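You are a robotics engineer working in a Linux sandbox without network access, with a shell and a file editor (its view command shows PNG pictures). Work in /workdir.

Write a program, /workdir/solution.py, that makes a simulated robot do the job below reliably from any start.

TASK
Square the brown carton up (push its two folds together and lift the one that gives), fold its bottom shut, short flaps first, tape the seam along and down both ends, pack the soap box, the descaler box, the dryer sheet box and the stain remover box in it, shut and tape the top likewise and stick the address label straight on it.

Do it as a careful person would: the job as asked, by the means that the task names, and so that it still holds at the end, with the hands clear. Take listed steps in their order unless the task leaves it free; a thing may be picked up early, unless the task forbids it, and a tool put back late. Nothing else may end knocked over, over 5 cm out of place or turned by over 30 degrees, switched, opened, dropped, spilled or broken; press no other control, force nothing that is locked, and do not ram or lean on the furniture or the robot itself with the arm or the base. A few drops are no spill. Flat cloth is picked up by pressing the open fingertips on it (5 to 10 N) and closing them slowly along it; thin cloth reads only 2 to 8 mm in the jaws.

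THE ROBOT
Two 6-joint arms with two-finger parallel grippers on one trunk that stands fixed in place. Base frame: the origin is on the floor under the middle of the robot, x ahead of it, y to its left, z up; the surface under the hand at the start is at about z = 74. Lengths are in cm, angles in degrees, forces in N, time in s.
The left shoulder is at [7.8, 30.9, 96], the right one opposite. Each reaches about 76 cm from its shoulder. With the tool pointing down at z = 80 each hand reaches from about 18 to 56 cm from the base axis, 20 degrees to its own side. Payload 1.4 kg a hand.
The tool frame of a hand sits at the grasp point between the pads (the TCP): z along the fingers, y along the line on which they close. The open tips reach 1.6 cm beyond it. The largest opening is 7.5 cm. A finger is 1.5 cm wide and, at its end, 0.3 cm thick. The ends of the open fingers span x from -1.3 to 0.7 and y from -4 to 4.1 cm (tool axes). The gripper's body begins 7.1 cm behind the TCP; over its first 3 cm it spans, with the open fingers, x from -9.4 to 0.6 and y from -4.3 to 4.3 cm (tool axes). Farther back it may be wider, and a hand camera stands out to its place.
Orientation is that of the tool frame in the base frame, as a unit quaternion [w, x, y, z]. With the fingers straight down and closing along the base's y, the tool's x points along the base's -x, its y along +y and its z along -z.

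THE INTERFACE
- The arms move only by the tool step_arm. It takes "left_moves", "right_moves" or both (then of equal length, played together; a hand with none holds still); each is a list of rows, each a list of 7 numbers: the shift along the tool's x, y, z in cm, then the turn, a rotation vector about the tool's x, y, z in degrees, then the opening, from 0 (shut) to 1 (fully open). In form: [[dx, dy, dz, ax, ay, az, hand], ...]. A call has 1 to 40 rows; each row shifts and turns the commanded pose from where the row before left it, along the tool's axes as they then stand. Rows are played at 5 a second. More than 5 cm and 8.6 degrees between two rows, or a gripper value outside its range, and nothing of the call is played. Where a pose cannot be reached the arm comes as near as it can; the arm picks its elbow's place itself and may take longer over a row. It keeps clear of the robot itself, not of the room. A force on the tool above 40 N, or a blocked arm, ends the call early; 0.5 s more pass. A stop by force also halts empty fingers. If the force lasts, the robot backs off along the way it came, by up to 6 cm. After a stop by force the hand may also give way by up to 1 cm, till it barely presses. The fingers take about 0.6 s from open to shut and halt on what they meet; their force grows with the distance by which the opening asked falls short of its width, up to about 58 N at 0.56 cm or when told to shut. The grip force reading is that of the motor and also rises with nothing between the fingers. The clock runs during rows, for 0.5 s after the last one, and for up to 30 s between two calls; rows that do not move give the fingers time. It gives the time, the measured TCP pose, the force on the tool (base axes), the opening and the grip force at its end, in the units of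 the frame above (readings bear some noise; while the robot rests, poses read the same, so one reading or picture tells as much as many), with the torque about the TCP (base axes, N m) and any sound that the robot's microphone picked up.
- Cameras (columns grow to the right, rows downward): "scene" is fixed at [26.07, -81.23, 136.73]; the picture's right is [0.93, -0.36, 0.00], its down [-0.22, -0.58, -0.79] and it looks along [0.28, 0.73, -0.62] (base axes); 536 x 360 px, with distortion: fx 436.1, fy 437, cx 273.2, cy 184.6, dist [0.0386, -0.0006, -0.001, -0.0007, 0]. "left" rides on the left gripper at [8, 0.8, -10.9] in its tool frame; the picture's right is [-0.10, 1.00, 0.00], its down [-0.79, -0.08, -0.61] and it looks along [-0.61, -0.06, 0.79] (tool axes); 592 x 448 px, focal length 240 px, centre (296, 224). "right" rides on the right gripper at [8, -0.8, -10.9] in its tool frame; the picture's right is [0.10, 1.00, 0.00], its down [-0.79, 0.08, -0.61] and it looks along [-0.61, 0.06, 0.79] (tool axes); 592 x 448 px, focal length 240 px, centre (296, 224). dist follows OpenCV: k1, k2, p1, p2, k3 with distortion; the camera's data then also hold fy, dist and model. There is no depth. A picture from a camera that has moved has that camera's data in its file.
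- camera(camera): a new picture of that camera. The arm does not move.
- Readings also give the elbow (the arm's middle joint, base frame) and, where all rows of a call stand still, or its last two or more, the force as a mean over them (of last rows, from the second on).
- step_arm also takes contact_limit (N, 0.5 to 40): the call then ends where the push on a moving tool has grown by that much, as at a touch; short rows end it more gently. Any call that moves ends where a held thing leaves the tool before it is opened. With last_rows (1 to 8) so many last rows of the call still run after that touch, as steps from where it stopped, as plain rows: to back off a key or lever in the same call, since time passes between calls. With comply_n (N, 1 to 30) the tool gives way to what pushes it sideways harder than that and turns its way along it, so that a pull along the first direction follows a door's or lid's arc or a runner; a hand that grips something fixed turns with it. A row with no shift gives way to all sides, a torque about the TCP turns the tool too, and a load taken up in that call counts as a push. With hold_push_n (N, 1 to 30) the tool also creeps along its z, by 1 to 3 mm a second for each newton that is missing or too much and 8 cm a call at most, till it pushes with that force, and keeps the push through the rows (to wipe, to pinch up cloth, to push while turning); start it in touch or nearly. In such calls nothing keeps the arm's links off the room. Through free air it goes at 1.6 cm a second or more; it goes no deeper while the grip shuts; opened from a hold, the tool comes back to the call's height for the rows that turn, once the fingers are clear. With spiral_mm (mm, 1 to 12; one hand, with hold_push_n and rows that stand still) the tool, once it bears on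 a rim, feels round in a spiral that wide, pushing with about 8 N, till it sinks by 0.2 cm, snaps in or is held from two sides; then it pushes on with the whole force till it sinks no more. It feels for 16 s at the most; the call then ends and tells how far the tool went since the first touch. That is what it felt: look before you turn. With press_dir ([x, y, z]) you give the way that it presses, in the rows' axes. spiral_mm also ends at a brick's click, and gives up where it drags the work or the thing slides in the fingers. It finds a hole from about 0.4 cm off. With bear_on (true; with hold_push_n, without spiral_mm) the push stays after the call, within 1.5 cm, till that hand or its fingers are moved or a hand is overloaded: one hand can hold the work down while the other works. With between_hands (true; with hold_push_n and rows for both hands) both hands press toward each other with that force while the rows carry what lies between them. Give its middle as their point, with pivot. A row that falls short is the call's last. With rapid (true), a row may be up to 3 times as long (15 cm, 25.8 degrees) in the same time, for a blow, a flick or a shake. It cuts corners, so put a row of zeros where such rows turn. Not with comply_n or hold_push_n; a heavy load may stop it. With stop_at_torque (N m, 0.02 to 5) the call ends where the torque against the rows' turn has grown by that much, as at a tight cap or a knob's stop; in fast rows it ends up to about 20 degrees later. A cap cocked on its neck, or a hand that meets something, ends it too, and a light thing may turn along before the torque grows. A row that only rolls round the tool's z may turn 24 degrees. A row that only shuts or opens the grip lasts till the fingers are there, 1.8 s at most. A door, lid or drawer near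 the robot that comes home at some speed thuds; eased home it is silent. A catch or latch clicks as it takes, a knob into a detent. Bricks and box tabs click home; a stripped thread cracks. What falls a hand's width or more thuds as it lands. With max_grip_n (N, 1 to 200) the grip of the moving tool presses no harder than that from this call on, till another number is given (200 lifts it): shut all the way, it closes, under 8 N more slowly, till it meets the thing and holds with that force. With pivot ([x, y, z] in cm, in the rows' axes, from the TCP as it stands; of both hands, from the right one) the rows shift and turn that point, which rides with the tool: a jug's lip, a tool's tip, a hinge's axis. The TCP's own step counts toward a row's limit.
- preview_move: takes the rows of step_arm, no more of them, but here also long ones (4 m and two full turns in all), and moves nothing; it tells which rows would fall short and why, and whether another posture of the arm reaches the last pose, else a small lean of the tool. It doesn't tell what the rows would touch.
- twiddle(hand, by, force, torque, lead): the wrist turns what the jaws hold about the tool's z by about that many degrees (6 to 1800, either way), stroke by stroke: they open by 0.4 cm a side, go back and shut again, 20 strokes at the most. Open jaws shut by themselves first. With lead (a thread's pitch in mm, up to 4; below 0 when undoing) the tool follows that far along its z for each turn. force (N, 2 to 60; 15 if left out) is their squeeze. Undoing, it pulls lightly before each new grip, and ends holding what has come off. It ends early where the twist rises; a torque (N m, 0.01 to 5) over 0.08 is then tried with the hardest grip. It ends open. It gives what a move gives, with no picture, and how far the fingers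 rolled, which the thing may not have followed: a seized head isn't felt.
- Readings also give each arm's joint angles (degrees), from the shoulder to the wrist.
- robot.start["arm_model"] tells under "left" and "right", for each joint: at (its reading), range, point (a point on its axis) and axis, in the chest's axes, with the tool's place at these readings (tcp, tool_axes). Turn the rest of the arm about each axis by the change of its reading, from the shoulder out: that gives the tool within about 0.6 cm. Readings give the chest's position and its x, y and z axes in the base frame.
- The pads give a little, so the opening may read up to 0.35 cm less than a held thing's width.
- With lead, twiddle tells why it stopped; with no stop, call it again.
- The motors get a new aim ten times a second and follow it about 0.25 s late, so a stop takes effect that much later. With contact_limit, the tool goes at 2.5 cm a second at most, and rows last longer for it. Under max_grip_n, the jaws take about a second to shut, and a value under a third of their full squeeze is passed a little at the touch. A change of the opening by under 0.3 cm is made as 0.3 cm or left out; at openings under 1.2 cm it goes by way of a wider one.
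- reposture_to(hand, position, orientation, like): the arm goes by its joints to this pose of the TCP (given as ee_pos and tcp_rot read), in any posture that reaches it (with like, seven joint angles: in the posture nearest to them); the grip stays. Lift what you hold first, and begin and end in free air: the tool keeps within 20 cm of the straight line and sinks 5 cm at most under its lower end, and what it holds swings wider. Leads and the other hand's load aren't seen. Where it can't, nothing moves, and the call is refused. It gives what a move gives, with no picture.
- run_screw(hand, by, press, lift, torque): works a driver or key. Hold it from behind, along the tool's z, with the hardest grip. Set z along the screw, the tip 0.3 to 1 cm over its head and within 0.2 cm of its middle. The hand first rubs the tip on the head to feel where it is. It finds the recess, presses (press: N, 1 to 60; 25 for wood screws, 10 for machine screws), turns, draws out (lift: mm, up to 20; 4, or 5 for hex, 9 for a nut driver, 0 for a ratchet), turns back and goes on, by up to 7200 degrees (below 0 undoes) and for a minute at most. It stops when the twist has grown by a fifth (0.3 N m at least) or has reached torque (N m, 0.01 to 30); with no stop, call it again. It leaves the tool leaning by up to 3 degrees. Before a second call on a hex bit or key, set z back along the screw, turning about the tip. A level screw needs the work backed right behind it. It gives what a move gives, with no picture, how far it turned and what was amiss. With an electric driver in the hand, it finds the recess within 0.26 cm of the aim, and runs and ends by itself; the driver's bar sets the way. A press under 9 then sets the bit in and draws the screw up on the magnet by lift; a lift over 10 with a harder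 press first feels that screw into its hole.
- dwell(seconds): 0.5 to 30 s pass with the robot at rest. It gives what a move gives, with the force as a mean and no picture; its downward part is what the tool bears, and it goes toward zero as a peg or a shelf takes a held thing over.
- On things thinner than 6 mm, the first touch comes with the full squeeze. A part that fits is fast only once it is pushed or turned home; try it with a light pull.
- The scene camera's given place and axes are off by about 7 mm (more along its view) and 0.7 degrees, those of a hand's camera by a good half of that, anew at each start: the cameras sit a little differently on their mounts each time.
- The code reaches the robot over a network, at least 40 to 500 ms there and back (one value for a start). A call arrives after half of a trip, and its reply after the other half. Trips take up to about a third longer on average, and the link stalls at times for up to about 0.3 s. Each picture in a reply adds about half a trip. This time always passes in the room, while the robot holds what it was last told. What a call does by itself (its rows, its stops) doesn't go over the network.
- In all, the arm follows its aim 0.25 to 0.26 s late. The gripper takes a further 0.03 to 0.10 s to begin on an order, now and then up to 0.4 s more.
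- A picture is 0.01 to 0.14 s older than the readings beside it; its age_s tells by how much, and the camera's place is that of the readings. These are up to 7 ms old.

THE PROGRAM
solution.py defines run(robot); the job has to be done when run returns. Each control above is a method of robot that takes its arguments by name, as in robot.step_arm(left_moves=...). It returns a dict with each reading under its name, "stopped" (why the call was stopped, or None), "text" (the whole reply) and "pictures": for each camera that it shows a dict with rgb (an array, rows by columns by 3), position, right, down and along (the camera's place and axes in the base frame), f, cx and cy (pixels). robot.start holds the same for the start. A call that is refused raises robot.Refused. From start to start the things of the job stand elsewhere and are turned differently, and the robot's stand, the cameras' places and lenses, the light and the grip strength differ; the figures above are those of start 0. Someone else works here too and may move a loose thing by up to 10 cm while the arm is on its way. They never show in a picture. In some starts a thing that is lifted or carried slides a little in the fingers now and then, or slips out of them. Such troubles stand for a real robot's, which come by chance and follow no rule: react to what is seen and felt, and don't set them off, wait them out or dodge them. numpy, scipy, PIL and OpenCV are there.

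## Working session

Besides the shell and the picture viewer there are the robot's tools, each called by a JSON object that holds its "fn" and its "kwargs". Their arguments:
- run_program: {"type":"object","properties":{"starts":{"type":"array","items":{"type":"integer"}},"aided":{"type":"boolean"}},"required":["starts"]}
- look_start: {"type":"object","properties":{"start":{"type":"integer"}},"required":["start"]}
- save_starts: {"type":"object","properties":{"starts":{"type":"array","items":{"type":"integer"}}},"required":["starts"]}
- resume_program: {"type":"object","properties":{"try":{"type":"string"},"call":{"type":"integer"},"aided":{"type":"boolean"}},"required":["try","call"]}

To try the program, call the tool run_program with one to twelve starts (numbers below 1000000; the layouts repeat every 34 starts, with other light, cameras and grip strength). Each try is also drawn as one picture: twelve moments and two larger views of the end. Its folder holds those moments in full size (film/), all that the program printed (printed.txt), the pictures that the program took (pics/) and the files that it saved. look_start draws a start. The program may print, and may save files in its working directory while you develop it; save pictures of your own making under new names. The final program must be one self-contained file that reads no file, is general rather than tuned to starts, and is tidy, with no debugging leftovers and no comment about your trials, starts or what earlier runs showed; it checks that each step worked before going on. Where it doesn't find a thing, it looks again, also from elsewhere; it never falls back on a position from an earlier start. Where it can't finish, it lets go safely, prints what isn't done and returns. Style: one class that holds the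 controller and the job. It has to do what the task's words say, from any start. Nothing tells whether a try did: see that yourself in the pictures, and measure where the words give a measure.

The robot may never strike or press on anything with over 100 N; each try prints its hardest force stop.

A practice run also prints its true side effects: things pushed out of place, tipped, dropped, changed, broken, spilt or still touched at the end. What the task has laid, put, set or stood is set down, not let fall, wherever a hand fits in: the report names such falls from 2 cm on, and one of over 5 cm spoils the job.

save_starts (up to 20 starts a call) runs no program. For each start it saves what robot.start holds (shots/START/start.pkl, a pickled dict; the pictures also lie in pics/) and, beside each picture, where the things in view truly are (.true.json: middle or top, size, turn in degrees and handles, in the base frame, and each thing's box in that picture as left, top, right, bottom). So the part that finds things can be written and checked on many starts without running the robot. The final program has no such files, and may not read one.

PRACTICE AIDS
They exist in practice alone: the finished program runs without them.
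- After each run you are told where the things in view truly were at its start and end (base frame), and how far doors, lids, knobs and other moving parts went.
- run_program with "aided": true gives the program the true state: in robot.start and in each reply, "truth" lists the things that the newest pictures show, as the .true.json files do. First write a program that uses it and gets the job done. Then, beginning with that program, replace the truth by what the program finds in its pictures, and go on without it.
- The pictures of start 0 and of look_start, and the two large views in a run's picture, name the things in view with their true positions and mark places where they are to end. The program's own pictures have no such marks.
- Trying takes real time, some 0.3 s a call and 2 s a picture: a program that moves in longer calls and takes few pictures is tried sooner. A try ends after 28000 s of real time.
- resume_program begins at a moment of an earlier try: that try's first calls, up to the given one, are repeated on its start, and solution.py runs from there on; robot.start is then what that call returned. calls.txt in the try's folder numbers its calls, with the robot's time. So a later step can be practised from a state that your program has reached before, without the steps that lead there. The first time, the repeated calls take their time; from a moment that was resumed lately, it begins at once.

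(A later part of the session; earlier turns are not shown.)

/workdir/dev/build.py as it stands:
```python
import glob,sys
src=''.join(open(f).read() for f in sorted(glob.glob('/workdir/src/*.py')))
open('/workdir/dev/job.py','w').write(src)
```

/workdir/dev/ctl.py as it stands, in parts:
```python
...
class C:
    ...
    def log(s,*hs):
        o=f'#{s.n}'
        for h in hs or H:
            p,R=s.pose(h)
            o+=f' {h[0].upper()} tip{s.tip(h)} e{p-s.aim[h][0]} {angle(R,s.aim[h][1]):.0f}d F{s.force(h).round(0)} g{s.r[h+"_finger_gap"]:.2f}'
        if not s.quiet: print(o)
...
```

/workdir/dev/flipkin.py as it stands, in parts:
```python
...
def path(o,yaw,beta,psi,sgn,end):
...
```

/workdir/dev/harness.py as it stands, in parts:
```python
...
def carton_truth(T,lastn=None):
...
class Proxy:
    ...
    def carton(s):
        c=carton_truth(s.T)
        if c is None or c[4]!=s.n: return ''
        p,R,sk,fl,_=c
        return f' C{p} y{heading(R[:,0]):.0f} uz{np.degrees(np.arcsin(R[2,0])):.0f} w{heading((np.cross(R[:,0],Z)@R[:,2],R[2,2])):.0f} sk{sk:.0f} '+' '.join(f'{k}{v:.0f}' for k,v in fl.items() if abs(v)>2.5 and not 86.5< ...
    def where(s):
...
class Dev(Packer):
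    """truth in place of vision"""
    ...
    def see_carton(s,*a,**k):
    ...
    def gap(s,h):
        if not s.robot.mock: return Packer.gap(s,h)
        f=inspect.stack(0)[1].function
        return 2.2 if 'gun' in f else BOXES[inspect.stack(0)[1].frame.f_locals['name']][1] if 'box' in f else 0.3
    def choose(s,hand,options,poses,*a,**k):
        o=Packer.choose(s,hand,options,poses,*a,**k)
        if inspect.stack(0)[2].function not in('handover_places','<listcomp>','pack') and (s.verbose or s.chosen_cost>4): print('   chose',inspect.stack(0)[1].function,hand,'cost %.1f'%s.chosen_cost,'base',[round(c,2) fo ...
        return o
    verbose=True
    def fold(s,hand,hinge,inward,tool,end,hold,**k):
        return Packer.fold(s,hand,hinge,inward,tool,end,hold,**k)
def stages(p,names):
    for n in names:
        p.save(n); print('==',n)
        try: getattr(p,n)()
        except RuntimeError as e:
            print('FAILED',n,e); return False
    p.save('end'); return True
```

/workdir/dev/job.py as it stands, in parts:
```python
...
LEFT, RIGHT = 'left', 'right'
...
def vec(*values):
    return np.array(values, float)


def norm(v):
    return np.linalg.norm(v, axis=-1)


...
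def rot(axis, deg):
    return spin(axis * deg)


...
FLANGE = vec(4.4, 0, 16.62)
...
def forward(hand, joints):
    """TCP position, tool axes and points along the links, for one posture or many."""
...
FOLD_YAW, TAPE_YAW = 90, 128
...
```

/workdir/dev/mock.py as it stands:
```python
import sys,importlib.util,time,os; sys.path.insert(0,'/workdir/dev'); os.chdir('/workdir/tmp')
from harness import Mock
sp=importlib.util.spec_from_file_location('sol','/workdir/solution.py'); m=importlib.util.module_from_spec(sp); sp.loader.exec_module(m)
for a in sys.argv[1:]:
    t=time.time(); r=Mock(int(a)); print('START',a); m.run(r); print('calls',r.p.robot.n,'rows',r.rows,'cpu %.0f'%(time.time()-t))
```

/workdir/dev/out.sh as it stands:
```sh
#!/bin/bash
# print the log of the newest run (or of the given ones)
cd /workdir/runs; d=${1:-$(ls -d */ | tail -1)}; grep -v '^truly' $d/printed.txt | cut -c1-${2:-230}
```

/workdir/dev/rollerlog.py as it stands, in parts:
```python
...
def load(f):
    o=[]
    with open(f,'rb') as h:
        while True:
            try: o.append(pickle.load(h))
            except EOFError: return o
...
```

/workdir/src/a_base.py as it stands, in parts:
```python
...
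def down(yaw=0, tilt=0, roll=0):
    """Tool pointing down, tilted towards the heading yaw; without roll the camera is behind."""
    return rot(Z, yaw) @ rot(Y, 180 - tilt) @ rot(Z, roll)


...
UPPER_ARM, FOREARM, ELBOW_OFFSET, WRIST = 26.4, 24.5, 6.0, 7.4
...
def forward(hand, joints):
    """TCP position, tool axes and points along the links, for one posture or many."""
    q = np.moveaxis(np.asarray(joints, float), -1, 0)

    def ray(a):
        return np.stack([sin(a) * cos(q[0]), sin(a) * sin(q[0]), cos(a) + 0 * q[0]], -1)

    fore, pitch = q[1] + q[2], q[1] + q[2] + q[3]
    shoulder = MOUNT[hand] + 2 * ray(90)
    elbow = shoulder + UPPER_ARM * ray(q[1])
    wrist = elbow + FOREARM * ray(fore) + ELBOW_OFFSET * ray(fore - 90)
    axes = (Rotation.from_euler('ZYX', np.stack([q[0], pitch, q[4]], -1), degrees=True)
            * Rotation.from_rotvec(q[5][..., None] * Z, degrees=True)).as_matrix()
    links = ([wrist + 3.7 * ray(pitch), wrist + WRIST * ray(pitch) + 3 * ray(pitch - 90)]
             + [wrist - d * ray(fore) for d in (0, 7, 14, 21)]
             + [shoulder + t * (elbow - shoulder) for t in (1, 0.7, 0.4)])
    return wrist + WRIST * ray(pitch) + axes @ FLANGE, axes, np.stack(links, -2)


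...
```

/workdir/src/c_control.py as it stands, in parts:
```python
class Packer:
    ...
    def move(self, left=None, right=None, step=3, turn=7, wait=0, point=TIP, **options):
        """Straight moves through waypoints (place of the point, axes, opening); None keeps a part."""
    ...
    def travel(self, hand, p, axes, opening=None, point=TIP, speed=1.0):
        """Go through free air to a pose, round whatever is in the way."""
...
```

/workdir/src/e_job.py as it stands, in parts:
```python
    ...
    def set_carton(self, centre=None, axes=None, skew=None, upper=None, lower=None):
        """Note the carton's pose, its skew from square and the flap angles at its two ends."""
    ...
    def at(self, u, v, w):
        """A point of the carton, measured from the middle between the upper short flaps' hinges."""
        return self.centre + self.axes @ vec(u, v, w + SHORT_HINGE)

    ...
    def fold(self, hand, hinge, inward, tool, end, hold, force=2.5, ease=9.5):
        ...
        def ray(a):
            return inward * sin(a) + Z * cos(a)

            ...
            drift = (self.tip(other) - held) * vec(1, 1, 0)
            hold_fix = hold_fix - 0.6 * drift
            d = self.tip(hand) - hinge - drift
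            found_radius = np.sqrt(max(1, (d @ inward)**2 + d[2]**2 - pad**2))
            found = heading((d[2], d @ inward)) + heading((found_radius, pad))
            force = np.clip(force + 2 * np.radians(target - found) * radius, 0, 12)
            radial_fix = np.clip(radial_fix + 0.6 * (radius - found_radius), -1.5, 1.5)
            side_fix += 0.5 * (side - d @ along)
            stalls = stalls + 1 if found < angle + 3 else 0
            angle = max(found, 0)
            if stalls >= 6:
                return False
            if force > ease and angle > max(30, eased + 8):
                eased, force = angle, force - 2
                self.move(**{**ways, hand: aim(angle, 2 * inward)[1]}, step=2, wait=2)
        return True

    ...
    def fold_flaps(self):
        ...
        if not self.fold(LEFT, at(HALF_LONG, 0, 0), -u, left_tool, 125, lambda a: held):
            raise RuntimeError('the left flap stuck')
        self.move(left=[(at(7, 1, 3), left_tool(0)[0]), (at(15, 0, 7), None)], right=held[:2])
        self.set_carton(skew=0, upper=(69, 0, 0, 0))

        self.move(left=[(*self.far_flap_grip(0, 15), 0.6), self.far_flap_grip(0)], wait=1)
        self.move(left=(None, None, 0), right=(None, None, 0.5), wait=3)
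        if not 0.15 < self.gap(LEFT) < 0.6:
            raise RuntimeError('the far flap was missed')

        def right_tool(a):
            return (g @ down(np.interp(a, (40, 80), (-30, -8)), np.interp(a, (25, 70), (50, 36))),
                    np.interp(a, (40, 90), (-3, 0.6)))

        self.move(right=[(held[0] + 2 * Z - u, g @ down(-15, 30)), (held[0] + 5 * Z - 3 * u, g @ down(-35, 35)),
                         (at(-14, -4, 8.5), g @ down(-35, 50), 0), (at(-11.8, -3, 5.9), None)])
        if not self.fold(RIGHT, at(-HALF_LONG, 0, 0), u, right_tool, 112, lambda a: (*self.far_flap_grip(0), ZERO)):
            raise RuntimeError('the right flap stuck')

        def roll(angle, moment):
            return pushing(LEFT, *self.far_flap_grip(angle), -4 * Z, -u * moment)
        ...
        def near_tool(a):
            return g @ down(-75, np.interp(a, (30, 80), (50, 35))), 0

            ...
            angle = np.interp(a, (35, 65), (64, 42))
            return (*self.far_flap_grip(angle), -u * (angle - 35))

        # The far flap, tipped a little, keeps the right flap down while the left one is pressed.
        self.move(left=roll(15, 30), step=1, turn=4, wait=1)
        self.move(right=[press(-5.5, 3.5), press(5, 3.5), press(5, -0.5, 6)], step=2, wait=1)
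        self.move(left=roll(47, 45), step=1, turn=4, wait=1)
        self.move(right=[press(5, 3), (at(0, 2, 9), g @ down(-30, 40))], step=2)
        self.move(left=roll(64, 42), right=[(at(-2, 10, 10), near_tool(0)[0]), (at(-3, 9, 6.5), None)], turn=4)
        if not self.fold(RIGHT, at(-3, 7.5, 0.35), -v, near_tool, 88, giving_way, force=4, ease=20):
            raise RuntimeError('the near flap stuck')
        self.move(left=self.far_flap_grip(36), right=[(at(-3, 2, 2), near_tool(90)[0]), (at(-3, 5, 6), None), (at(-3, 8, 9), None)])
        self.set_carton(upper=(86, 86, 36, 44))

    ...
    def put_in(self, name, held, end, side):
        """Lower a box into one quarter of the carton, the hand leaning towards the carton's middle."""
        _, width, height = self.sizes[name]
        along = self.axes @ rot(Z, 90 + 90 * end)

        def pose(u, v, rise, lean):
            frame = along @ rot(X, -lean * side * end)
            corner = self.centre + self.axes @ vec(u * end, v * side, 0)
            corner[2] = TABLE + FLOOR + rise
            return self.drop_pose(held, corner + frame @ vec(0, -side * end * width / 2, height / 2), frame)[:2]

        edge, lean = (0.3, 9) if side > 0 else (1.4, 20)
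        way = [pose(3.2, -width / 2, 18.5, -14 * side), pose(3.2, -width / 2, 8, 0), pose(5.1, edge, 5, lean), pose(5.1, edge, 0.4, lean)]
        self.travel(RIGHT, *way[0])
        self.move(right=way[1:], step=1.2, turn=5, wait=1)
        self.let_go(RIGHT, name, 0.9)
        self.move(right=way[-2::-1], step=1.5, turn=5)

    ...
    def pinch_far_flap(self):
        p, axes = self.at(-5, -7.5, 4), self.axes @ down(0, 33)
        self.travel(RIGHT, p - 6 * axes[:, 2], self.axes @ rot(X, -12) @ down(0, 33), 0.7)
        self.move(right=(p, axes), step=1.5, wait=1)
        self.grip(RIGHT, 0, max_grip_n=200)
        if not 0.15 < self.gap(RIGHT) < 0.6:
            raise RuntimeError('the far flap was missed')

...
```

```bash
cd /workdir; dev/out.sh 067_start3 215 | grep -v "chose\|CKPT" | sed -e 's/C\[ 43\.[ 0-9] -19\.[0-9]  79.2\] y[0-9]* uz-*0 w90 sk0//' | awk 'NR>1' | cut -c1-200 | sed -n '1,200p' | grep -v "take_box\|move_box\|park\|let_go" | head -135
```

```text
== pack
   saw soap box off [0. 0. 0.] 0
   saw soap box off [0.1 1.  0. ] 0
#214 travel:295/put_in:881/pack:900 R[ 42.5 -14.2  95.2] e0.3 F4 g4.98   
#215 put_in:882/pack:900 R[ 46.4 -12.1  78.1] e0.6 F3 g4.98   
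#217 put_in:884/pack:900 R[ 43.  -14.1  95.3] e0.4 F2 g5.88   
   saw descaler box off [0. 0. 0.] 0
   saw descaler box off [0.7 1.  0. ] -1
#234 travel:295/put_in:881/pack:900 R[ 42.8 -14.1  94.9] e0.1 F2 g4.70   
#235 put_in:882/pack:900 R[ 43.1 -12.1  79.3] e2.7 F2 g4.70 C[ 43.3 -19.8  79.5] y89 uz-0 w88 sk0  !!the right forearm leant on something, up to 7 N 
#237 put_in:884/pack:900 R[ 43.  -14.1  94.7] e0.4 F2 g5.70   !!the right forearm leant on something, up to 6 N 
   saw dryer sheet box off [0. 0. 0.] -0
   saw dryer sheet box off [1.  0.9 0. ] -2
#254 travel:295/put_in:881/pack:900 R[ 42.8 -25.2  95.5] e0.3 F3 g5.04   
#255 put_in:882/pack:900 R[ 46.6 -26.7  77.7] e0.5 F3 g5.04   
#257 put_in:884/pack:900 R[ 42.9 -25.3  95.1] e0.6 F2 g6.15   
   saw stain remover box off [0. 0. 0.] 0
#265 grip:223/pack:905 L[33.3 -1.8 83. ] e0.0 F1 g7.48   
   found stain remover box {'name': 'stain remover box', 'centre': [32.0, -0.6, 75.8], 'size': [7.5, 4.0, 3.6], 'yaw': -30.0, 'tilt': 0, 'foot_top_z': [74.0, 77.6], 'n': 266}
   saw stain remover box off [0. 0. 0.] 0
#273 travel:295/put_in:881/pack:900 R[ 42.9 -25.1  94.6] e0.4 F2 g3.91   
#274 put_in:882/pack:900 R[ 43.9 -26.1  80. ] e4.1 F4 g3.91 C[ 43.6 -19.9  79.6] y90 uz-0 w87 sk0  !!the right forearm leant on something, up to 11 N 
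#276 put_in:884/pack:900 R[ 42.8 -25.1  94. ] e0.4 F3 g4.90   !!the right forearm leant on something, up to 10 N 
== see_carton
   saw carton off [ 0.4 -0.2 -0. ] yaw 0.8 skew -0.1->-0.1
== pinch_far_flap
#277 travel:295/pinch_far_flap:916 R[ 51.1 -28.2  93.3] e0.4 F2 g5.31   
#278 pinch_far_flap:917 R[ 50.9 -25.   88. ] e0.1 F1 g5.31   
#279 grip:223/pinch_far_flap:918 R[ 51.1 -25.   88. ] e0.2 F3 g0.27   
== fold_flaps
#280 travel:295/fold_flaps:522 L[47.4 -2.  90.9] e0.1 F2 g0.00   
#281 fold_flaps:523 L[48.7 -8.9 90.5] e0.4 F2 g0.00   
#282 fold:487/fold_flaps:524 L[49.  -9.7 90.4] e1.3 F3 g0.00 R[ 51.1 -24.9  88. ] e1.3 F2 g0.27  lt7 
#283 fold:487/fold_flaps:524 L[ 49.1 -10.   89.2] e1.9 F5 g0.00 R[ 51.1 -24.9  88. ] e1.4 F5 g0.27  lt11 
#284 fold:487/fold_flaps:524 L[ 49.2 -10.4  89.4] e2.5 F5 g0.00 R[ 51.1 -24.9  88. ] e1.8 F6 g0.27  lt15 
#285 fold:487/fold_flaps:524 L[ 49.  -11.4  89.6] e2.4 F6 g0.00 R[ 51.  -24.8  88. ] e2.2 F7 g0.27  lt24 
#286 fold:487/fold_flaps:524 L[ 49.  -12.3  89.1] e2.3 F5 g0.00 R[ 51.  -24.8  88. ] e2.2 F5 g0.27  lt35 
#287 fold:487/fold_flaps:524 L[ 49.  -13.6  87.8] e2.6 F6 g0.00 R[ 51.  -24.9  88. ] e1.9 F4 g0.27  lt52 
#288 fold:487/fold_flaps:524 L[ 49.5 -15.   87. ] e4.2 F5 g0.00 R[ 51.  -24.9  88. ] e1.4 F3 g0.27  lt75 !!left margin -11 [-45.   76.4  13.8  62.6  14.8  21.9] 
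#289 fold:487/fold_flaps:524 L[ 48.2 -14.4  84.5] e4.8 F8 g0.00 R[ 51.  -24.9  88. ] e1.2 F3 g0.27  lt86 
#290 fold:487/fold_flaps:524 L[ 44.8 -14.9  81.1] e3.2 F4 g0.00 R[ 51.  -25.2  88. ] e1.1 F2 g0.27  lt130 
#291 fold_flaps:526 L[43.7 -5.1 90.7] e0.4 F2 g0.00 R[ 51.1 -25.   88. ] e0.2 F2 g0.27  lt68 
#292 fold_flaps:529 L[ 50.9 -13.2  88.7] e0.5 F2 g4.52  lt68 
#293 fold_flaps:530 L[ 51.  -13.4  88.7] e0.5 F1 g0.29 R[ 51. -25.  88.] e0.2 F1 g3.77  lt68 
#294 fold_flaps:538 R[ 46.5 -31.7  89.5] e0.4 F3 g0.00  lt68 
#295 fold:487/fold_flaps:540 L[ 50.7 -13.5  88.7] e1.7 F3 g0.29 R[ 46.3 -30.   89.8] e1.1 F3 g0.00  lt68 
#296 fold:487/fold_flaps:540 L[ 50.8 -13.5  88.6] e1.7 F4 g0.29 R[ 46.5 -29.5  89.3] e1.7 F6 g0.00  lt68 
#297 fold:487/fold_flaps:540 L[ 50.8 -13.5  88.6] e1.5 F4 g0.29 R[ 46.3 -28.6  89.5] e1.9 F6 g0.00  lt68 
#298 fold:487/fold_flaps:540 L[ 50.8 -13.5  88.6] e1.5 F6 g0.29 R[ 46.2 -27.8  89.1] e2.0 F5 g0.00  lt68 
#299 fold:487/fold_flaps:540 L[ 50.9 -13.4  88.7] e1.5 F5 g0.29 R[ 46.2 -26.5  88.2] e2.5 F4 g0.00  lt68 
#300 fold:487/fold_flaps:540 L[ 50.9 -13.4  88.6] e1.6 F6 g0.29 R[ 45.8 -25.7  87.4] e3.5 F4 g0.00  lt68 
#301 fold:487/fold_flaps:540 L[ 51.  -13.4  88.6] e1.6 F4 g0.29 R[ 44.8 -25.   86.1] e4.0 F6 g0.00  lt68 
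#302 fold:487/fold_flaps:540 L[ 51.1 -13.3  88.6] e1.9 F4 g0.29 R[ 42.4 -24.7  83.8] e3.1 F4 g0.00  lt68 
#303 fold:487/fold_flaps:540 L[ 51.2 -13.2  88.6] e2.6 F3 g0.29 R[ 40.3 -24.9  81.2] e1.2 F3 g0.00  lt68 
#304 fold_flaps:557 L[ 50.1 -13.4  88.7] e3.6 F7 g0.36 C[ 43.6 -19.8  79.4] y91 uz-0 w91 sk-1 lt68 
#305 fold_flaps:558 R[ 42.3 -15.9  82.2] e1.1 F1 g0.00 C[ 43.6 -19.6  79.2] y91 uz-0 w90 sk-1 lt105 
#306 fold_flaps:559 L[ 48.1 -13.2  87.4] e3.5 F4 g0.31 C[ 43.5 -19.8  79.2] y90 uz-0 w90 sk1 lt106 
#307 fold_flaps:560 R[ 41.5 -19.7  92.8] e0.2 F2 g0.00 C[ 43.5 -19.8  79.2] y90 uz-0 w90 sk1  
#308 fold_flaps:561 L[ 47.6 -13.3  86.4] e3.8 F4 g0.29 R[ 34.5 -22.8  90.5] e0.1 F2 g0.00 C[ 43.6 -19.8  79.2] y90 uz-0 w90 sk1  
#309 fold:487/fold_flaps:562 L[ 47.2 -13.5  86.5] e3.8 F5 g0.29 R[ 36.6 -22.8  90.2] e2.3 F5 g0.00 C[ 43.5 -19.8  79.2] y89 uz-0 w90 sk1 bt9 
#310 fold:487/fold_flaps:562 L[ 47.3 -13.4  86.5] e3.3 F4 g0.29 R[ 36.5 -22.9  88.7] e3.1 F6 g0.00 C[ 43.5 -19.8  79.2] y90 uz-0 w90 sk1 bt10 
#311 fold:487/fold_flaps:562 L[ 47.3 -13.4  86.5] e4.2 F4 g0.31 R[ 37.1 -22.9  89.3] e3.6 F6 g0.00 C[ 43.8 -19.9  79.2] y91 uz-0 w90 sk2 bt12 
#312 fold:487/fold_flaps:562 L[ 47.3 -13.4  86.5] e4.8 F4 g0.34 R[ 37.8 -22.9  89.4] e3.7 F8 g0.00 C[ 44.  -19.9  79.2] y93 uz-0 w90 sk2 bt15 
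#313 fold:487/fold_flaps:562 L[ 47.3 -13.5  86.5] e5.1 F6 g0.34 R[ 37.7 -23.2  88.5] e4.4 F10 g0.00 C[ 44.1 -20.   79.2] y93 uz-0 w90 sk2 bt16 
#314 fold:487/fold_flaps:562 L[ 48.  -13.5  87. ] e5.8 F5 g0.36 R[ 37.7 -23.4  86.5] e5.3 F11 g0.00 C[ 44.8 -20.   79.2] y95 uz-0 w90 sk1 bt11 
#315 fold:487/fold_flaps:562 L[ 49.  -13.1  87.6] e5.8 F6 g0.38 R[ 38.3 -23.5  85. ] e4.2 F12 g0.00 C[ 45.5 -19.9  79.2] y97 uz-0 w90 sk1 bt14 
#316 fold_flaps:564 L[ 50.1 -12.8  88.2] e1.6 F3 g0.34 R[ 35.6 -22.8  92.7] e0.3 F1 g0.00 C[ 46.2 -19.7  79.4] y98 uz1 w90 sk2 bt3 
== turn_for_taping
#317 travel:295/turn_for_taping:569 R[ 35.  -39.9  99. ] e0.1 F1 g7.50 C[ 46.1 -19.7  79.4] y97 uz1 w90 sk1 bt3 
#318 turn_for_taping:576 L[ 42.3 -11.7  87.7] e0.2 F2 g0.29 C[ 42.3 -19.8  79.2] y128 uz-0 w90 sk1 bt3 
#319 grip:223/turn_for_taping:577 L[ 42.2 -11.7  87.7] e0.2 F1 g3.00 C[ 42.3 -19.8  79.2] y128 uz-0 w90 sk1 bt3 
#320 turn_for_taping:578 L[35.4 -2.2 91.8] e0.2 F2 g3.00 C[ 42.3 -19.8  79.2] y128 uz-0 w90 sk1 bt3 
   saw carton off [0.3 0.2 0. ] yaw 0.3 skew 0.0->-1.5
== tape_seam
#321 travel:295/grasp_gun:593/take_gun:635/tape_seam:670 R[ 43.3 -47.   84.3] e0.2 F4 g7.50 C[ 42.3 -19.8  79.2] y128 uz-0 w90 sk1 bt3 
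   saw gun off [0.3 0.2 0. ] 0.0
#323 grasp_gun:596/take_gun:635/tape_seam:670 R[ 46.1 -44.8  75.2] e0.3 F0 g7.50 C[ 42.3 -19.9  79.2] y129 uz-0 w90 sk1 bt3 rt84 
#324 grip:223/grasp_gun:597/take_gun:635/tape_seam:670 R[ 46.1 -44.8  74.9] e0.1 F1 g2.18 C[ 42.3 -19.9  79.2] y129 uz-0 w90 sk1 bt3 rt84 
#325 take_gun:640/tape_seam:670 R[ 46.4 -44.7  86.8] e2.5 F5 g2.18 C[ 42.3 -19.9  79.2] y129 uz-0 w90 sk1 bt3 rt84 
#326 travel:295/tape_seam:672 R[ 54.8 -32.1  98.5] e3.3 F6 g2.18 C[ 42.3 -19.9  79.2] y129 uz-0 w90 sk1 bt3 rt84 
#327 travel:295/tape_seam:675 L[ 37.5 -13.3  94.1] e0.4 F3 g7.46 C[ 42.3 -19.9  79.2] y129 uz-0 w90 sk1 bt3 rt84 
#328 tape_seam:676 L[ 39.2 -14.3  85.4] e10.7 F17 g3.79 C[ 42.  -20.1  79.2] y130 uz0 w90 sk1 bt3 
   saw carton off [-0.3 -0.3  0. ] yaw 1.9 skew -1.5->-1.5
#329 roll:662/tape_seam:680 R[ 52.2 -29.1  98.4] e3.5 F5 g2.18 C[ 42.  -20.1  79.2] y130 uz0 w90 sk1 bt3 
#330 roll:662/tape_seam:680 R[ 51.4 -28.1  98.5] e3.9 F8 g2.18 C[ 42.  -20.1  79.3] y130 uz0 w90 sk1 bt3 
#331 roll:662/tape_seam:680 R[ 50.6 -27.   99.8] e3.6 F7 g2.18 C[ 42.  -20.1  79.3] y130 uz0 w90 sk1 bt3 
#332 roll:662/tape_seam:680 R[ 49.6 -26.1 101.2] e3.4 F7 g2.18 C[ 42.  -20.1  79.3] y130 uz0 w90 sk1 bt3 
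#333 roll:662/tape_seam:680 R[ 49.3 -25.9 101.7] e3.1 F4 g2.18 C[ 42.  -20.1  79.3] y130 uz0 w90 sk1 bt3 
#334 roll:662/tape_seam:680 R[ 48.1 -24.7 103.9] e4.7 F4 g2.18 C[ 42.  -20.1  79.2] y130 uz0 w90 sk1 bt3 
#335 roll:662/tape_seam:680 R[ 48.3 -24.6 104.5] e4.5 F6 g2.18 C[ 42.  -20.1  79.2] y130 uz0 w90 sk1 bt3 
#336 roll:662/tape_seam:680 R[ 47.  -22.9 105.1] e3.9 F3 g2.18 C[ 42.  -20.1  79.3] y130 uz0 w90 sk1 bt3 
#337 roll:662/tape_seam:680 R[ 46.7 -22.8 105. ] e3.5 F3 g2.18 C[ 42.  -20.1  79.3] y130 uz0 w90 sk1 bt3 
#338 roll:662/tape_seam:680 R[ 46.4 -22.8 104.9] e3.2 F3 g2.18 C[ 42.  -20.1  79.3] y130 uz0 w90 sk1 bt3 
#339 roll:662/tape_seam:680 R[ 46.3 -22.6 104.7] e0.8 F1 g2.18 C[ 42.  -20.1  79.3] y130 uz0 w90 sk1 bt3 
#340 roll:662/tape_seam:680 R[ 44.6 -20.8 104.6] e2.6 F3 g2.18 C[ 42.  -20.1  79.3] y130 uz0 w90 sk1 bt3 
#341 roll:662/tape_seam:680 R[ 43.  -19.  104.6] e2.7 F2 g2.18 C[ 42.  -20.1  79.3] y130 uz0 w90 sk1 bt3 
#342 tape_seam:682 L[32.6 -5.8 87.2] e0.2 F4 g0.00 C[ 42.  -20.   79.2] y130 uz-0 w90 sk1 bt3 
#343 travel:295/tape_seam:684 L[ 41.8 -11.2  88.2] e0.3 F4 g0.00 C[ 42.  -20.   79.2] y130 uz-0 w90 sk1 bt3 
#344 tape_seam:685 L[ 41.9 -11.   85.5] e8.5 F14 g0.00 C[ 42.  -20.   79.2] y130 uz-0 w90 sk1 bt3 
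#345 roll:662/tape_seam:686 R[ 37.9 -14.1 101.5] e1.1 F3 g2.18 C[ 42.  -20.   79.2] y130 uz-0 w90 sk1 bt3 
#346 roll:662/tape_seam:686 R[ 38.7 -13.5 101.5] e1.1 F5 g2.18 C[ 42.  -20.   79.2] y130 uz-0 w90 sk1 bt3 
#347 roll:662/tape_seam:686 R[ 39.4 -13.  101.5] e1.0 F5 g2.18 C[ 42.  -20.   79.2] y130 uz-0 w90 sk1 bt3 
#348 roll:662/tape_seam:686 R[ 35.9  -8.6 100. ] e1.3 F2 g2.18 C[ 42.  -20.   79.2] y130 uz-0 w90 sk1 bt3 
#349 roll:662/tape_seam:686 R[35.8 -8.3 99.9] e1.6 F3 g2.18 C[ 42.  -20.   79.2] y130 uz-0 w90 sk1 bt3 
#350 roll:662/tape_seam:686 R[35.7 -8.  99.8] e1.8 F3 g2.18 C[ 42.  -20.   79.2] y130 uz-0 w90 sk1 bt3 
#351 roll:662/tape_seam:686 R[32.3 -3.7 98.9] e1.9 F1 g2.18 C[ 42.  -20.   79.2] y130 uz-0 w90 sk1 bt3 
#352 roll:662/tape_seam:686 R[30.4 -1.3 99.2] e2.0 F3 g2.18 C[ 42.  -20.   79.2] y130 uz-0 w90 sk1 bt3 
#353 roll:662/tape_seam:686 R[ 28.4   2.  100.2] e1.9 F4 g2.18 C[ 42.  -20.   79.2] y130 uz-0 w90 sk1 bt3 
#354 roll:662/tape_seam:686 R[28.1  0.8 99.9] e1.9 F4 g2.18 C[ 42.  -20.   79.2] y130 uz-0 w90 sk1 bt3 
#355 roll:662/tape_seam:686 R[ 28.   -0.  100.1] e1.8 F5 g2.18 C[ 42.  -20.   79.2] y130 uz-0 w90 sk1 bt3 
#356 roll:662/tape_seam:686 R[27.9 -0.7 98. ] e1.7 F4 g2.18 C[ 42.  -20.   79.2] y130 uz-0 w90 sk1 bt3 
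#357 roll:662/tape_seam:686 R[28.5 -1.2 98. ] e3.3 F7 g2.18 C[ 42.  -20.   79.2] y130 uz-0 w90 sk1 bt3 
#358 roll:662/tape_seam:686 R[28.6 -1.2 96.7] e3.3 F8 g2.18 C[ 42.  -20.   79.2] y130 uz-0 w90 sk1 bt3 
#359 roll:662/tape_seam:686 R[28.5 -1.1 95.3] e3.4 F4 g2.18 C[ 42.  -20.   79.2] y130 uz-0 w90 sk1 bt3 
#360 roll:662/tape_seam:686 R[28.6 -1.1 94. ] e3.4 F7 g2.18 C[ 42.  -20.   79.2] y130 uz-0 w90 sk1 bt3 
#361 roll:662/tape_seam:690 R[28.5 -1.  94.1] e1.7 F4 g2.18 C[ 42.  -20.   79.2] y130 uz-0 w90 sk1 bt3 
#362 roll:662/tape_seam:690 R[27.1  0.4 94.1] e1.7 F5 g2.18 C[ 42.  -20.   79.2] y130 uz-0 w90 sk1 bt3 
#363 roll:662/tape_seam:690 R[23.1  5.5 96.3] e1.6 F4 g2.18 C[ 42.  -20.   79.2] y130 uz-0 w90 sk1 bt3 
#364 roll:662/tape_seam:690 R[ 25.3   2.5 102.3] e2.0 F4 g2.18 C[ 42.  -20.   79.2] y130 uz-0 w90 sk1 bt3 
#365 roll:662/tape_seam:690 R[ 32.   -5.2 106.5] e2.8 F5 g2.18 C[ 42.  -20.   79.2] y130 uz-0 w90 sk1 bt3 
#366 tape_seam:691 L[42.1 -4.4 89.8] e0.2 F2 g0.00 C[ 42.1 -20.   79.2] y130 uz0 w90 sk1 bt3 rt86 
#367 travel:295/put_gun_down:647/tape_seam:692 R[ 50.  -41.5  95.1] e1.4 F5 g2.18 C[ 42.  -20.   79.2] y130 uz0 w90 sk1 rt86 
#368 travel:295/put_gun_down:647/tape_seam:692 R[ 46.4 -44.8  87.2] e2.1 F5 g2.18 C[ 42.  -20.   79.2] y130 uz0 w90 sk1 rt86 
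#369 put_gun_down:648/tape_seam:692 R[ 46.3 -44.9  77.1] e2.3 F3 g2.18 C[ 42.  -20.   79.2] y130 uz0 w90 sk1 rt86 
#370 put_gun_down:649/tape_seam:692 R[ 45.7 -44.8  74.9] e0.4 F3 g2.18 C[ 42.  -20.   79.2] y130 uz0 w90 sk1 rt86 
#371 grip:223/release_gun:602/put_gun_down:652/tape_seam:692 R[ 45.7 -44.8  74.9] e0.3 F1 g7.50 C[ 42.  -20.   79.2] y130 uz0 w90 sk1 rt86 
#372 release_gun:603/put_gun_down:652/tape_seam:692 R[ 42.9 -47.   83.8] e0.6 F2 g7.50 C[ 42.  -20.   79.2] y130 uz0 w90 sk1 rt86 
== see_carton
   saw carton off [-0.   0.1 -0. ] yaw -0.4 skew -1.5->-1.4
== take_label
#373 travel:295/take_label:937 L[49.4 25.3 83.7] e0.6 F3 g3.40 C[ 42.  -20.   79.2] y130 uz0 w90 sk1 rt86 LAB[56.9 25.5 81.5] y-90 t0 z[81.4, 81.6] [7.6, 11.4, 0.0] 
#375 take_label:939 L[52.9 25.6 81.8] e0.3 F1 g3.40 C[ 42.  -20.   79.2] y130 uz0 w90 sk1 rt86 LAB[56.9 25.5 81.5] y-90 t0 z[81.4, 81.6] [7.6, 11.4, 0.0] 
#376 grip:223/take_label:940 L[53.2 25.6 82.6] e1.2 F5 g0.03 C[ 42.  -20.   79.2] y130 uz0 w90 sk1 rt86 LAB[57.4 25.4 82.3] y-91 t0 z[81.5, 83.1] [7.6, 11.4, 0.0] 
#378 take_label:942 L[52.1 25.8 82.8] e0.5 F2 g0.03 C[ 42.  -20.   79.2] y130 uz0 w90 sk1 rt86 LAB[56.3 25.7 82.3] y-91 t0 z[81.5, 83.2] [7.6, 11.4, 0.0] 
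#380 take_label:944 L[48.8 25.6 84.5] e0.1 F1 g0.03 C[ 42.  -20.   79.2] y130 uz-0 w90 sk1 rt86 LAB[52.9 25.6 83.2] y-92 t17 z[81.5, 84.9] [7.6, 11.4, 0.0] 
```

View /workdir/runs/067_start3/film.png

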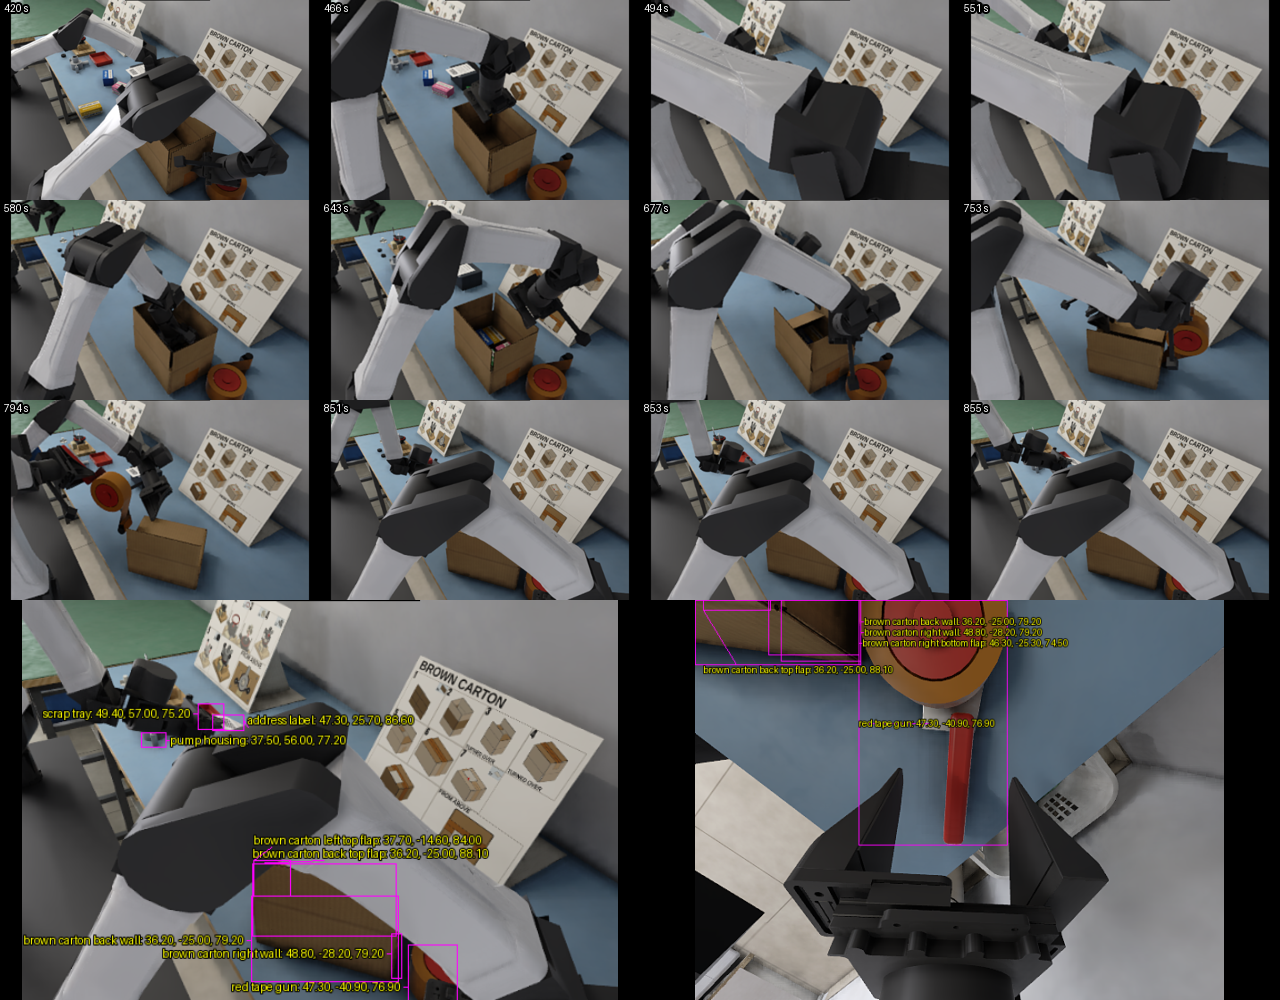

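```bash
cd /workdir
dev/out.sh 045_start3 250 | tail -32; cat dev/exp_flaps.py; python - <<'E'
import sys,pickle; sys.path.insert(0,'/workdir/dev')
from harness import *
from rollerlog import load
for run,ns in(('064_start3',(256,276)),('067_start3',(235,274,215,255))):
  for n,aim,r in load(f'/workdir/runs/{run}/log.pkl'):
    if n in ns:
        j=r['right_joint angles']; q=vec(j[0],j[1],j[3],j[4],j[5]-90,j[6]); tcp,R,links=forward(RIGHT,q)
        sw=tcp-R@FLANGE; P=rot(Z,q[0])@rot(Y,q[1]+q[2]+q[3])
        T={t['name']:dict(t,n=0) for t in r['truth']}; c,A,sk,fl,_=carton_truth(T)
        A=A*np.sign(A[2,2]); 
        if A[0,1]>0: A=A@np.diag([-1,-1,1])
        E=c+np.array([A@vec(u,-7.5,12.45) for u in np.linspace(-10,10,41)])
        d=norm(E-sw); i=d.argmin(); print(n,q,'swing centre',sw,'edge rel (pitch frame)',P.T@(E[i]-sw),'dir',P.T@A[:,0],'tool frame',R.T@(E[i]-tcp))
E
```

```text
#86 t22 a21 r5.9 s-3.0 eo0.0 f4.3  C[ 40.6 -16.5  86.7] y89 uz0 w-90 sh-3 lB:69 rB:22
#87 t31 a30 r5.8 s-3.0 eo0.1 f4.5  C[ 40.6 -16.5  86.7] y89 uz0 w-90 sh-3 lB:69 rB:30
#88 t48 a47 r5.7 s-3.0 eo0.1 f4.8  C[ 40.6 -16.5  86.6] y89 uz0 w-90 sh-3 lB:69 rB:46
#89 t65 a56 r5.7 s-2.8 eo0.1 f6.6  C[ 40.5 -16.5  86.6] y89 uz-0 w-90 sh-3 lB:69 rB:54
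#90 t74 a71 r5.8 s-1.7 eo0.2 f7.2  C[ 40.4 -16.5  86.6] y88 uz0 w-90 sh-3 lB:69 rB:71
#91 t89 a95 r5.8 s0.7 eo0.2 f6.0  C[ 40.2 -16.6  86.6] y88 uz-0 w-90 sh-2 lB:69 rB:98
#92 t112 a123 r6.0 s3.0 eo0.3 f3.7  C[ 40.5 -17.4  86.6] y88 uz-0 w-90 sh2 lB:69 rB:121
#93 L tip[ 46.9 -10.2  95.8] e[ 0.2 -1.1  2.9] 4d F[ 2. -4.  3.] g0.28
  C[ 40.4 -17.6  86.8] y91 uz-1 w-90 sh-3 bB:15 ft:4 lB:70 rB:122
#94 R tip[ 39.3 -11.7  89.9] e[1.  0.6 1. ] 3d F[-0.  0.  3.] g0.00
  C[ 40.3 -17.5  86.7] y90 uz-0 w-90 sh-1 bB:15 ft:3 lB:111 rB:85
#95 L tip[45.2 -9.7 94.8] e[ 0.7 -0.7  3.2] 4d F[ 1. -1.  4.] g0.28
  C[ 40.4 -17.2  86.7] y89 uz0 w-90 sh3 bB:45 fB:-3 lB:111 rB:84
#96 R tip[ 38.3 -15.8 100.4] e[0.1 0.3 0.1] 1d F[2. 1. 1.] g0.00
  C[ 40.5 -17.2  86.6] y89 uz0 w-90 sh2 bB:46 lB:105 rB:84
#97 L tip[44.5 -9.6 93.8] e[ 0.8 -0.5  3.4] 6d F[ 0. -0.  3.] g0.27 R tip[ 31.4 -19.1  98.1] e[ 0.2 -0.1  0.3] 0d F[0. 1. 2.] g0.00
  C[ 40.4 -17.   86.6] y89 uz0 w-90 sh2 bB:64 lB:89 rB:87
CKPT b call 97
#98 t10 a13 r6.0 s0.0 eo0.2 f3.3  C[ 40.2 -17.   86.6] y89 uz0 w-90 sh2 bB:65 fB:10 lB:89 rB:87
#99 t23 a17 r4.7 s-0.5 eo0.4 f4.6  C[ 40.9 -16.8  86.6] y90 uz0 w-90 sh2 bB:65 fB:11 lB:89 rB:87
#100 t27 a22 r5.2 s0.0 eo0.4 f5.7  C[ 41.  -16.8  86.6] y90 uz0 w-90 sh2 bB:65 fB:15 lB:89 rB:87
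#101 t32 a27 r5.3 s-0.0 eo0.3 f6.6  C[ 41.1 -16.9  86.6] y91 uz0 w-90 sh2 bB:66 fB:20 lB:89 rB:87
#102 t37 a35 r5.5 s-0.0 eo0.3 f7.0  C[ 41.1 -16.9  86.6] y91 uz0 w-90 sh2 bB:65 bt:3 fB:27 lB:89 rB:87
#103 t53 a57 r5.7 s0.2 eo0.0 f6.3  C[ 41.  -17.   86.6] y92 uz0 w-90 sh1 bB:53 fB:49 lB:88 rB:88
#104 t75 a76 r5.8 s0.2 eo0.2 f6.0  C[ 41.2 -17.   86.6] y92 uz0 w-90 sh0 bB:44 fB:74 lB:89 rB:89
#105 t88 a88 r5.6 s0.1 eo0.3 f6.0  C[ 41.2 -17.   86.6] y92 uz0 w-90 sh0 bB:44 fB:90 lB:90 rB:90
#106 L tip[46.  -9.5 95.4] e[0.4 0.3 0.4] 1d F[1. 0. 0.] g0.27 R tip[ 32.1 -19.  100. ] e[-0.   0.1 -0.2] 1d F[ 0. -1. -1.] g0.00
  C[ 41.  -16.9  86.7] y91 uz0 w-89 sh0 bB:37 fB:45 lB:86 rB:87
#107 L tip[45.9 -9.5 95.3] e[0.3 0.3 0.4] 1d F[-0.  1. -0.] g2.97
#108 L tip[45.7 -2.2 94.9] e[ 0.   0.1 -0.1] 0d F[ 2. -2. -1.] g2.97
  C[ 41.  -16.9  86.6] y91 uz0 w-90 sh0 bB:36 fB:44 lB:86 rB:87
CKPT c call 109
import sys; sys.path.insert(0,'/workdir/dev')
from ctl import *
O=np.zeros(3)
def run(robot):
    c=C(robot,'/workdir/runs/044_start3/a.pkl')
    G=rot(Z,89); o=A(40.2,-16.2,91.3)
    P=lambda x,y,z:o+G@A(x,y,z); U,V=G[:,0],G[:,1]
    def pinch(b,x=6.5): Q=G@rot(X,-b); return P(0,-7.5,0.35)+Q@A(x,-0.15,4.0),Q@down(180,69)
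    if not c.fold('right',P(-10.65,0,0),U,lambda a:(G@down(np.interp(a,(40,80),(-30,-8)),np.interp(a,(25,70),(50,36))),0,np.interp(a,(40,90),(-3,0.6))),112,lambda a:pinch(0)+(0,O)): return
    def roll(b,M): return (*lean('left',*pinch(b),-Z*4,M=-U*M),0)
    c.move(left=roll(15,30),step=1,turn=4,wait=1); c.cpose()
    RP=G@down(-8,36)
    def press(x,z,F=0): return (*lean('right',P(x,0.6,z),RP,A(0,0,-F)),0)
    c.move(right=[press(-5.5,3.5),press(5.0,3.5),press(5.0,-0.5,6)],step=2,wait=1); c.cpose()
    c.move(left=roll(47,45),step=1,turn=4,wait=1); c.cpose()
    c.move(right=[press(5.0,3),(P(0,2,9),G@down(-30,40))],step=2); c.cpose()
    RN=lambda a:G@down(-75,np.interp(a,(30,80),(50,35)))
    c.move(left=roll(64,42),right=[(P(-2,10,10),RN(0)),(P(-3,9,6.5),RN(0))],turn=4); c.cpose(); c.save('b')
    def held(a): b=np.interp(a,(35,65),(64,42)); return pinch(b)+(0,-U*30*(b-35)/31)
    if not c.fold('right',P(-3,7.5,0.35),-V,lambda a:(RN(a),0,0),88,held,f=4,ease=20): return
    c.move(right=[(P(-3,2,2),RN(90)),(P(-3,5,6),RN(90)),(P(-3,8,9),RN(90))],left=pinch(36)); c.cpose()
    c.move(left=(None,None,0.4),wait=2); c.move(left=pinch(36,14)+(0.4,)); c.cpose(); c.pic('scene'); c.save('c')
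256 [  9.1  44.3  89.3  53.  -25.6 100.6] swing centre [ 46.9 -23.4  95. ] edge rel (pitch frame) [-5.5 -0.8  2.7] dir [-0.2  1.  -0. ] tool frame [ -5.2   5.7 -14.5]
276 [ 19.1  49.2  77.6  69.8  14.9 -70.6] swing centre [ 46.7 -15.9  96.3] edge rel (pitch frame) [-5.8 -1.7  3.1] dir [-0.3  0.9 -0.1] tool frame [ -5.5  -5.8 -13.2]
215 [ 11.   33.1 120.1   2.4 -19.7 101.6] swing centre [ 41.2 -23.2  92.2] edge rel (pitch frame) [-8.1 -2.   4.2] dir [-0.2  1.   0.1] tool frame [ -6.    8.5 -13.3]
235 [ 10.4  38.  102.2  39.1 -23.5 102.4] swing centre [ 44.  -23.   94.4] edge rel (pitch frame) [-7.  -1.6  2.8] dir [-0.2  1.   0. ] tool frame [ -5.5   7.4 -14.7]
255 [ 21.5  38.4 108.4  23.2  27.9 -66.1] swing centre [ 41.5 -16.   92.2] edge rel (pitch frame) [-8.4 -3.3  2. ] dir [-0.4  0.9  0.1] tool frame [ -6.   -8.5 -13.3]
274 [ 20.1  43.   90.   55.7  18.2 -67.9] swing centre [ 44.4 -15.9  95.7] edge rel (pitch frame) [-7.4 -2.4  2.9] dir [-0.3  0.9 -0. ] tool frame [ -5.9  -7.4 -13.1]
```

```bash
cd /workdir; python - <<'E'
a=open('src/a_base.py').read()
a=a.replace("""    links = ([wrist + 3.7 * ray(pitch), wrist + WRIST * ray(pitch) + 3 * ray(pitch - 90)]
""","""    links = ([wrist + 3.7 * ray(pitch), wrist + WRIST * ray(pitch) + 5.3 * ray(pitch - 90)]
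""")
open('src/a_base.py','w').write(a)
e=open('src/e_job.py').read()
e=e.replace("(0.3, 9) if side > 0","(0.2, 2) if side > 0")
e=e.replace("pose(3.2, -width / 2, 8, 0), pose(5.1, edge","pose(3.2, 0.8 * (side > 0) - width / 2, 8, -3 * side), pose(5.1, edge")
e=e.replace("(at(-2, 10, 10), near_tool(0)[0]), (at(-3, 9, 6.5), None)","(at(1, 10, 10), near_tool(0)[0]), (at(3, 9, 6.5), None)")
e=e.replace("at(-3, 7.5, 0.35), -v","at(3, 7.5, 0.35), -v").replace("[(at(-3, 2, 2), near_tool(90)[0]), (at(-3, 5, 6), None), (at(-3, 8, 9), None)]","[(at(2, 2, 2), near_tool(90)[0]), (at(0, 5, 6), None), (at(-3, 8, 9), None)]")
e=e.replace("            stalls = stalls + 1 if","            self.trace(f'fold t{target:.0f} a{found:.0f} r{found_radius:.1f} f{force:.1f}')\n            stalls = stalls + 1 if")
open('src/e_job.py','w').write(e)
h=open('dev/harness.py').read()
h=h.replace("    verbose=True\n","    verbose=True\n    def trace(s,t):\n        if not s.robot.mock: print('      ',t)\n")
h=h.replace("if abs(v)>2.5 and not 86.5<v<92)","if abs(v)>2.5 and not 88.5<v<91.5)")
open('dev/harness.py','w').write(h)
E
python dev/build.py; cat > solution.py <<'E'
import sys; sys.path.insert(0,'/workdir/dev')
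from harness import *
def run(robot):
    p=Dev(robot,'/workdir/runs/067_start3/pinch_far_flap.pkl'); p.pictures=True
    p.travel(RIGHT,vec(25,-25,100),down(10,10))
    p.see_carton()
    stages(p,['pinch_far_flap','fold_flaps','turn_for_taping'])
E
python dev/mock.py 3 | tail
```

```text
START 3
== pinch_far_flap
== fold_flaps
#287 fold:487/fold_flaps:525 L[ 47.3 -15.1  85.1] e0.0 F1 g0.30 R[ 50.9 -25.   87.3] e0.0 F1 g0.30 !!left margin 0 [-45.   69.7  25.1  55.2  13.4  21.4]
== turn_for_taping
calls 315 rows 240 cpu 2
```

```bash
cd /workdir; python - <<'E'
e=open('src/e_job.py').read()
e=e.replace("""            raise RuntimeError('the far flap was missed')

    # ------------------------------------------------------------------ the label""","""            raise RuntimeError('the far flap was missed')
        self.set_carton(vec(self.spot[0], self.spot[1] + 4, self.centre[2]), rot(Z, FOLD_YAW), 0)
        self.move(right=(self.at(-5, -7.5, 4), self.axes @ down(0, 33)), step=1, turn=3, wait=2)

    # ------------------------------------------------------------------ the label""")
open('src/e_job.py','w').write(e)
E
python dev/build.py; python dev/mock.py 3 | tail
```

```text
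START 3
== pinch_far_flap
== fold_flaps
== turn_for_taping
calls 316 rows 242 cpu 2
```

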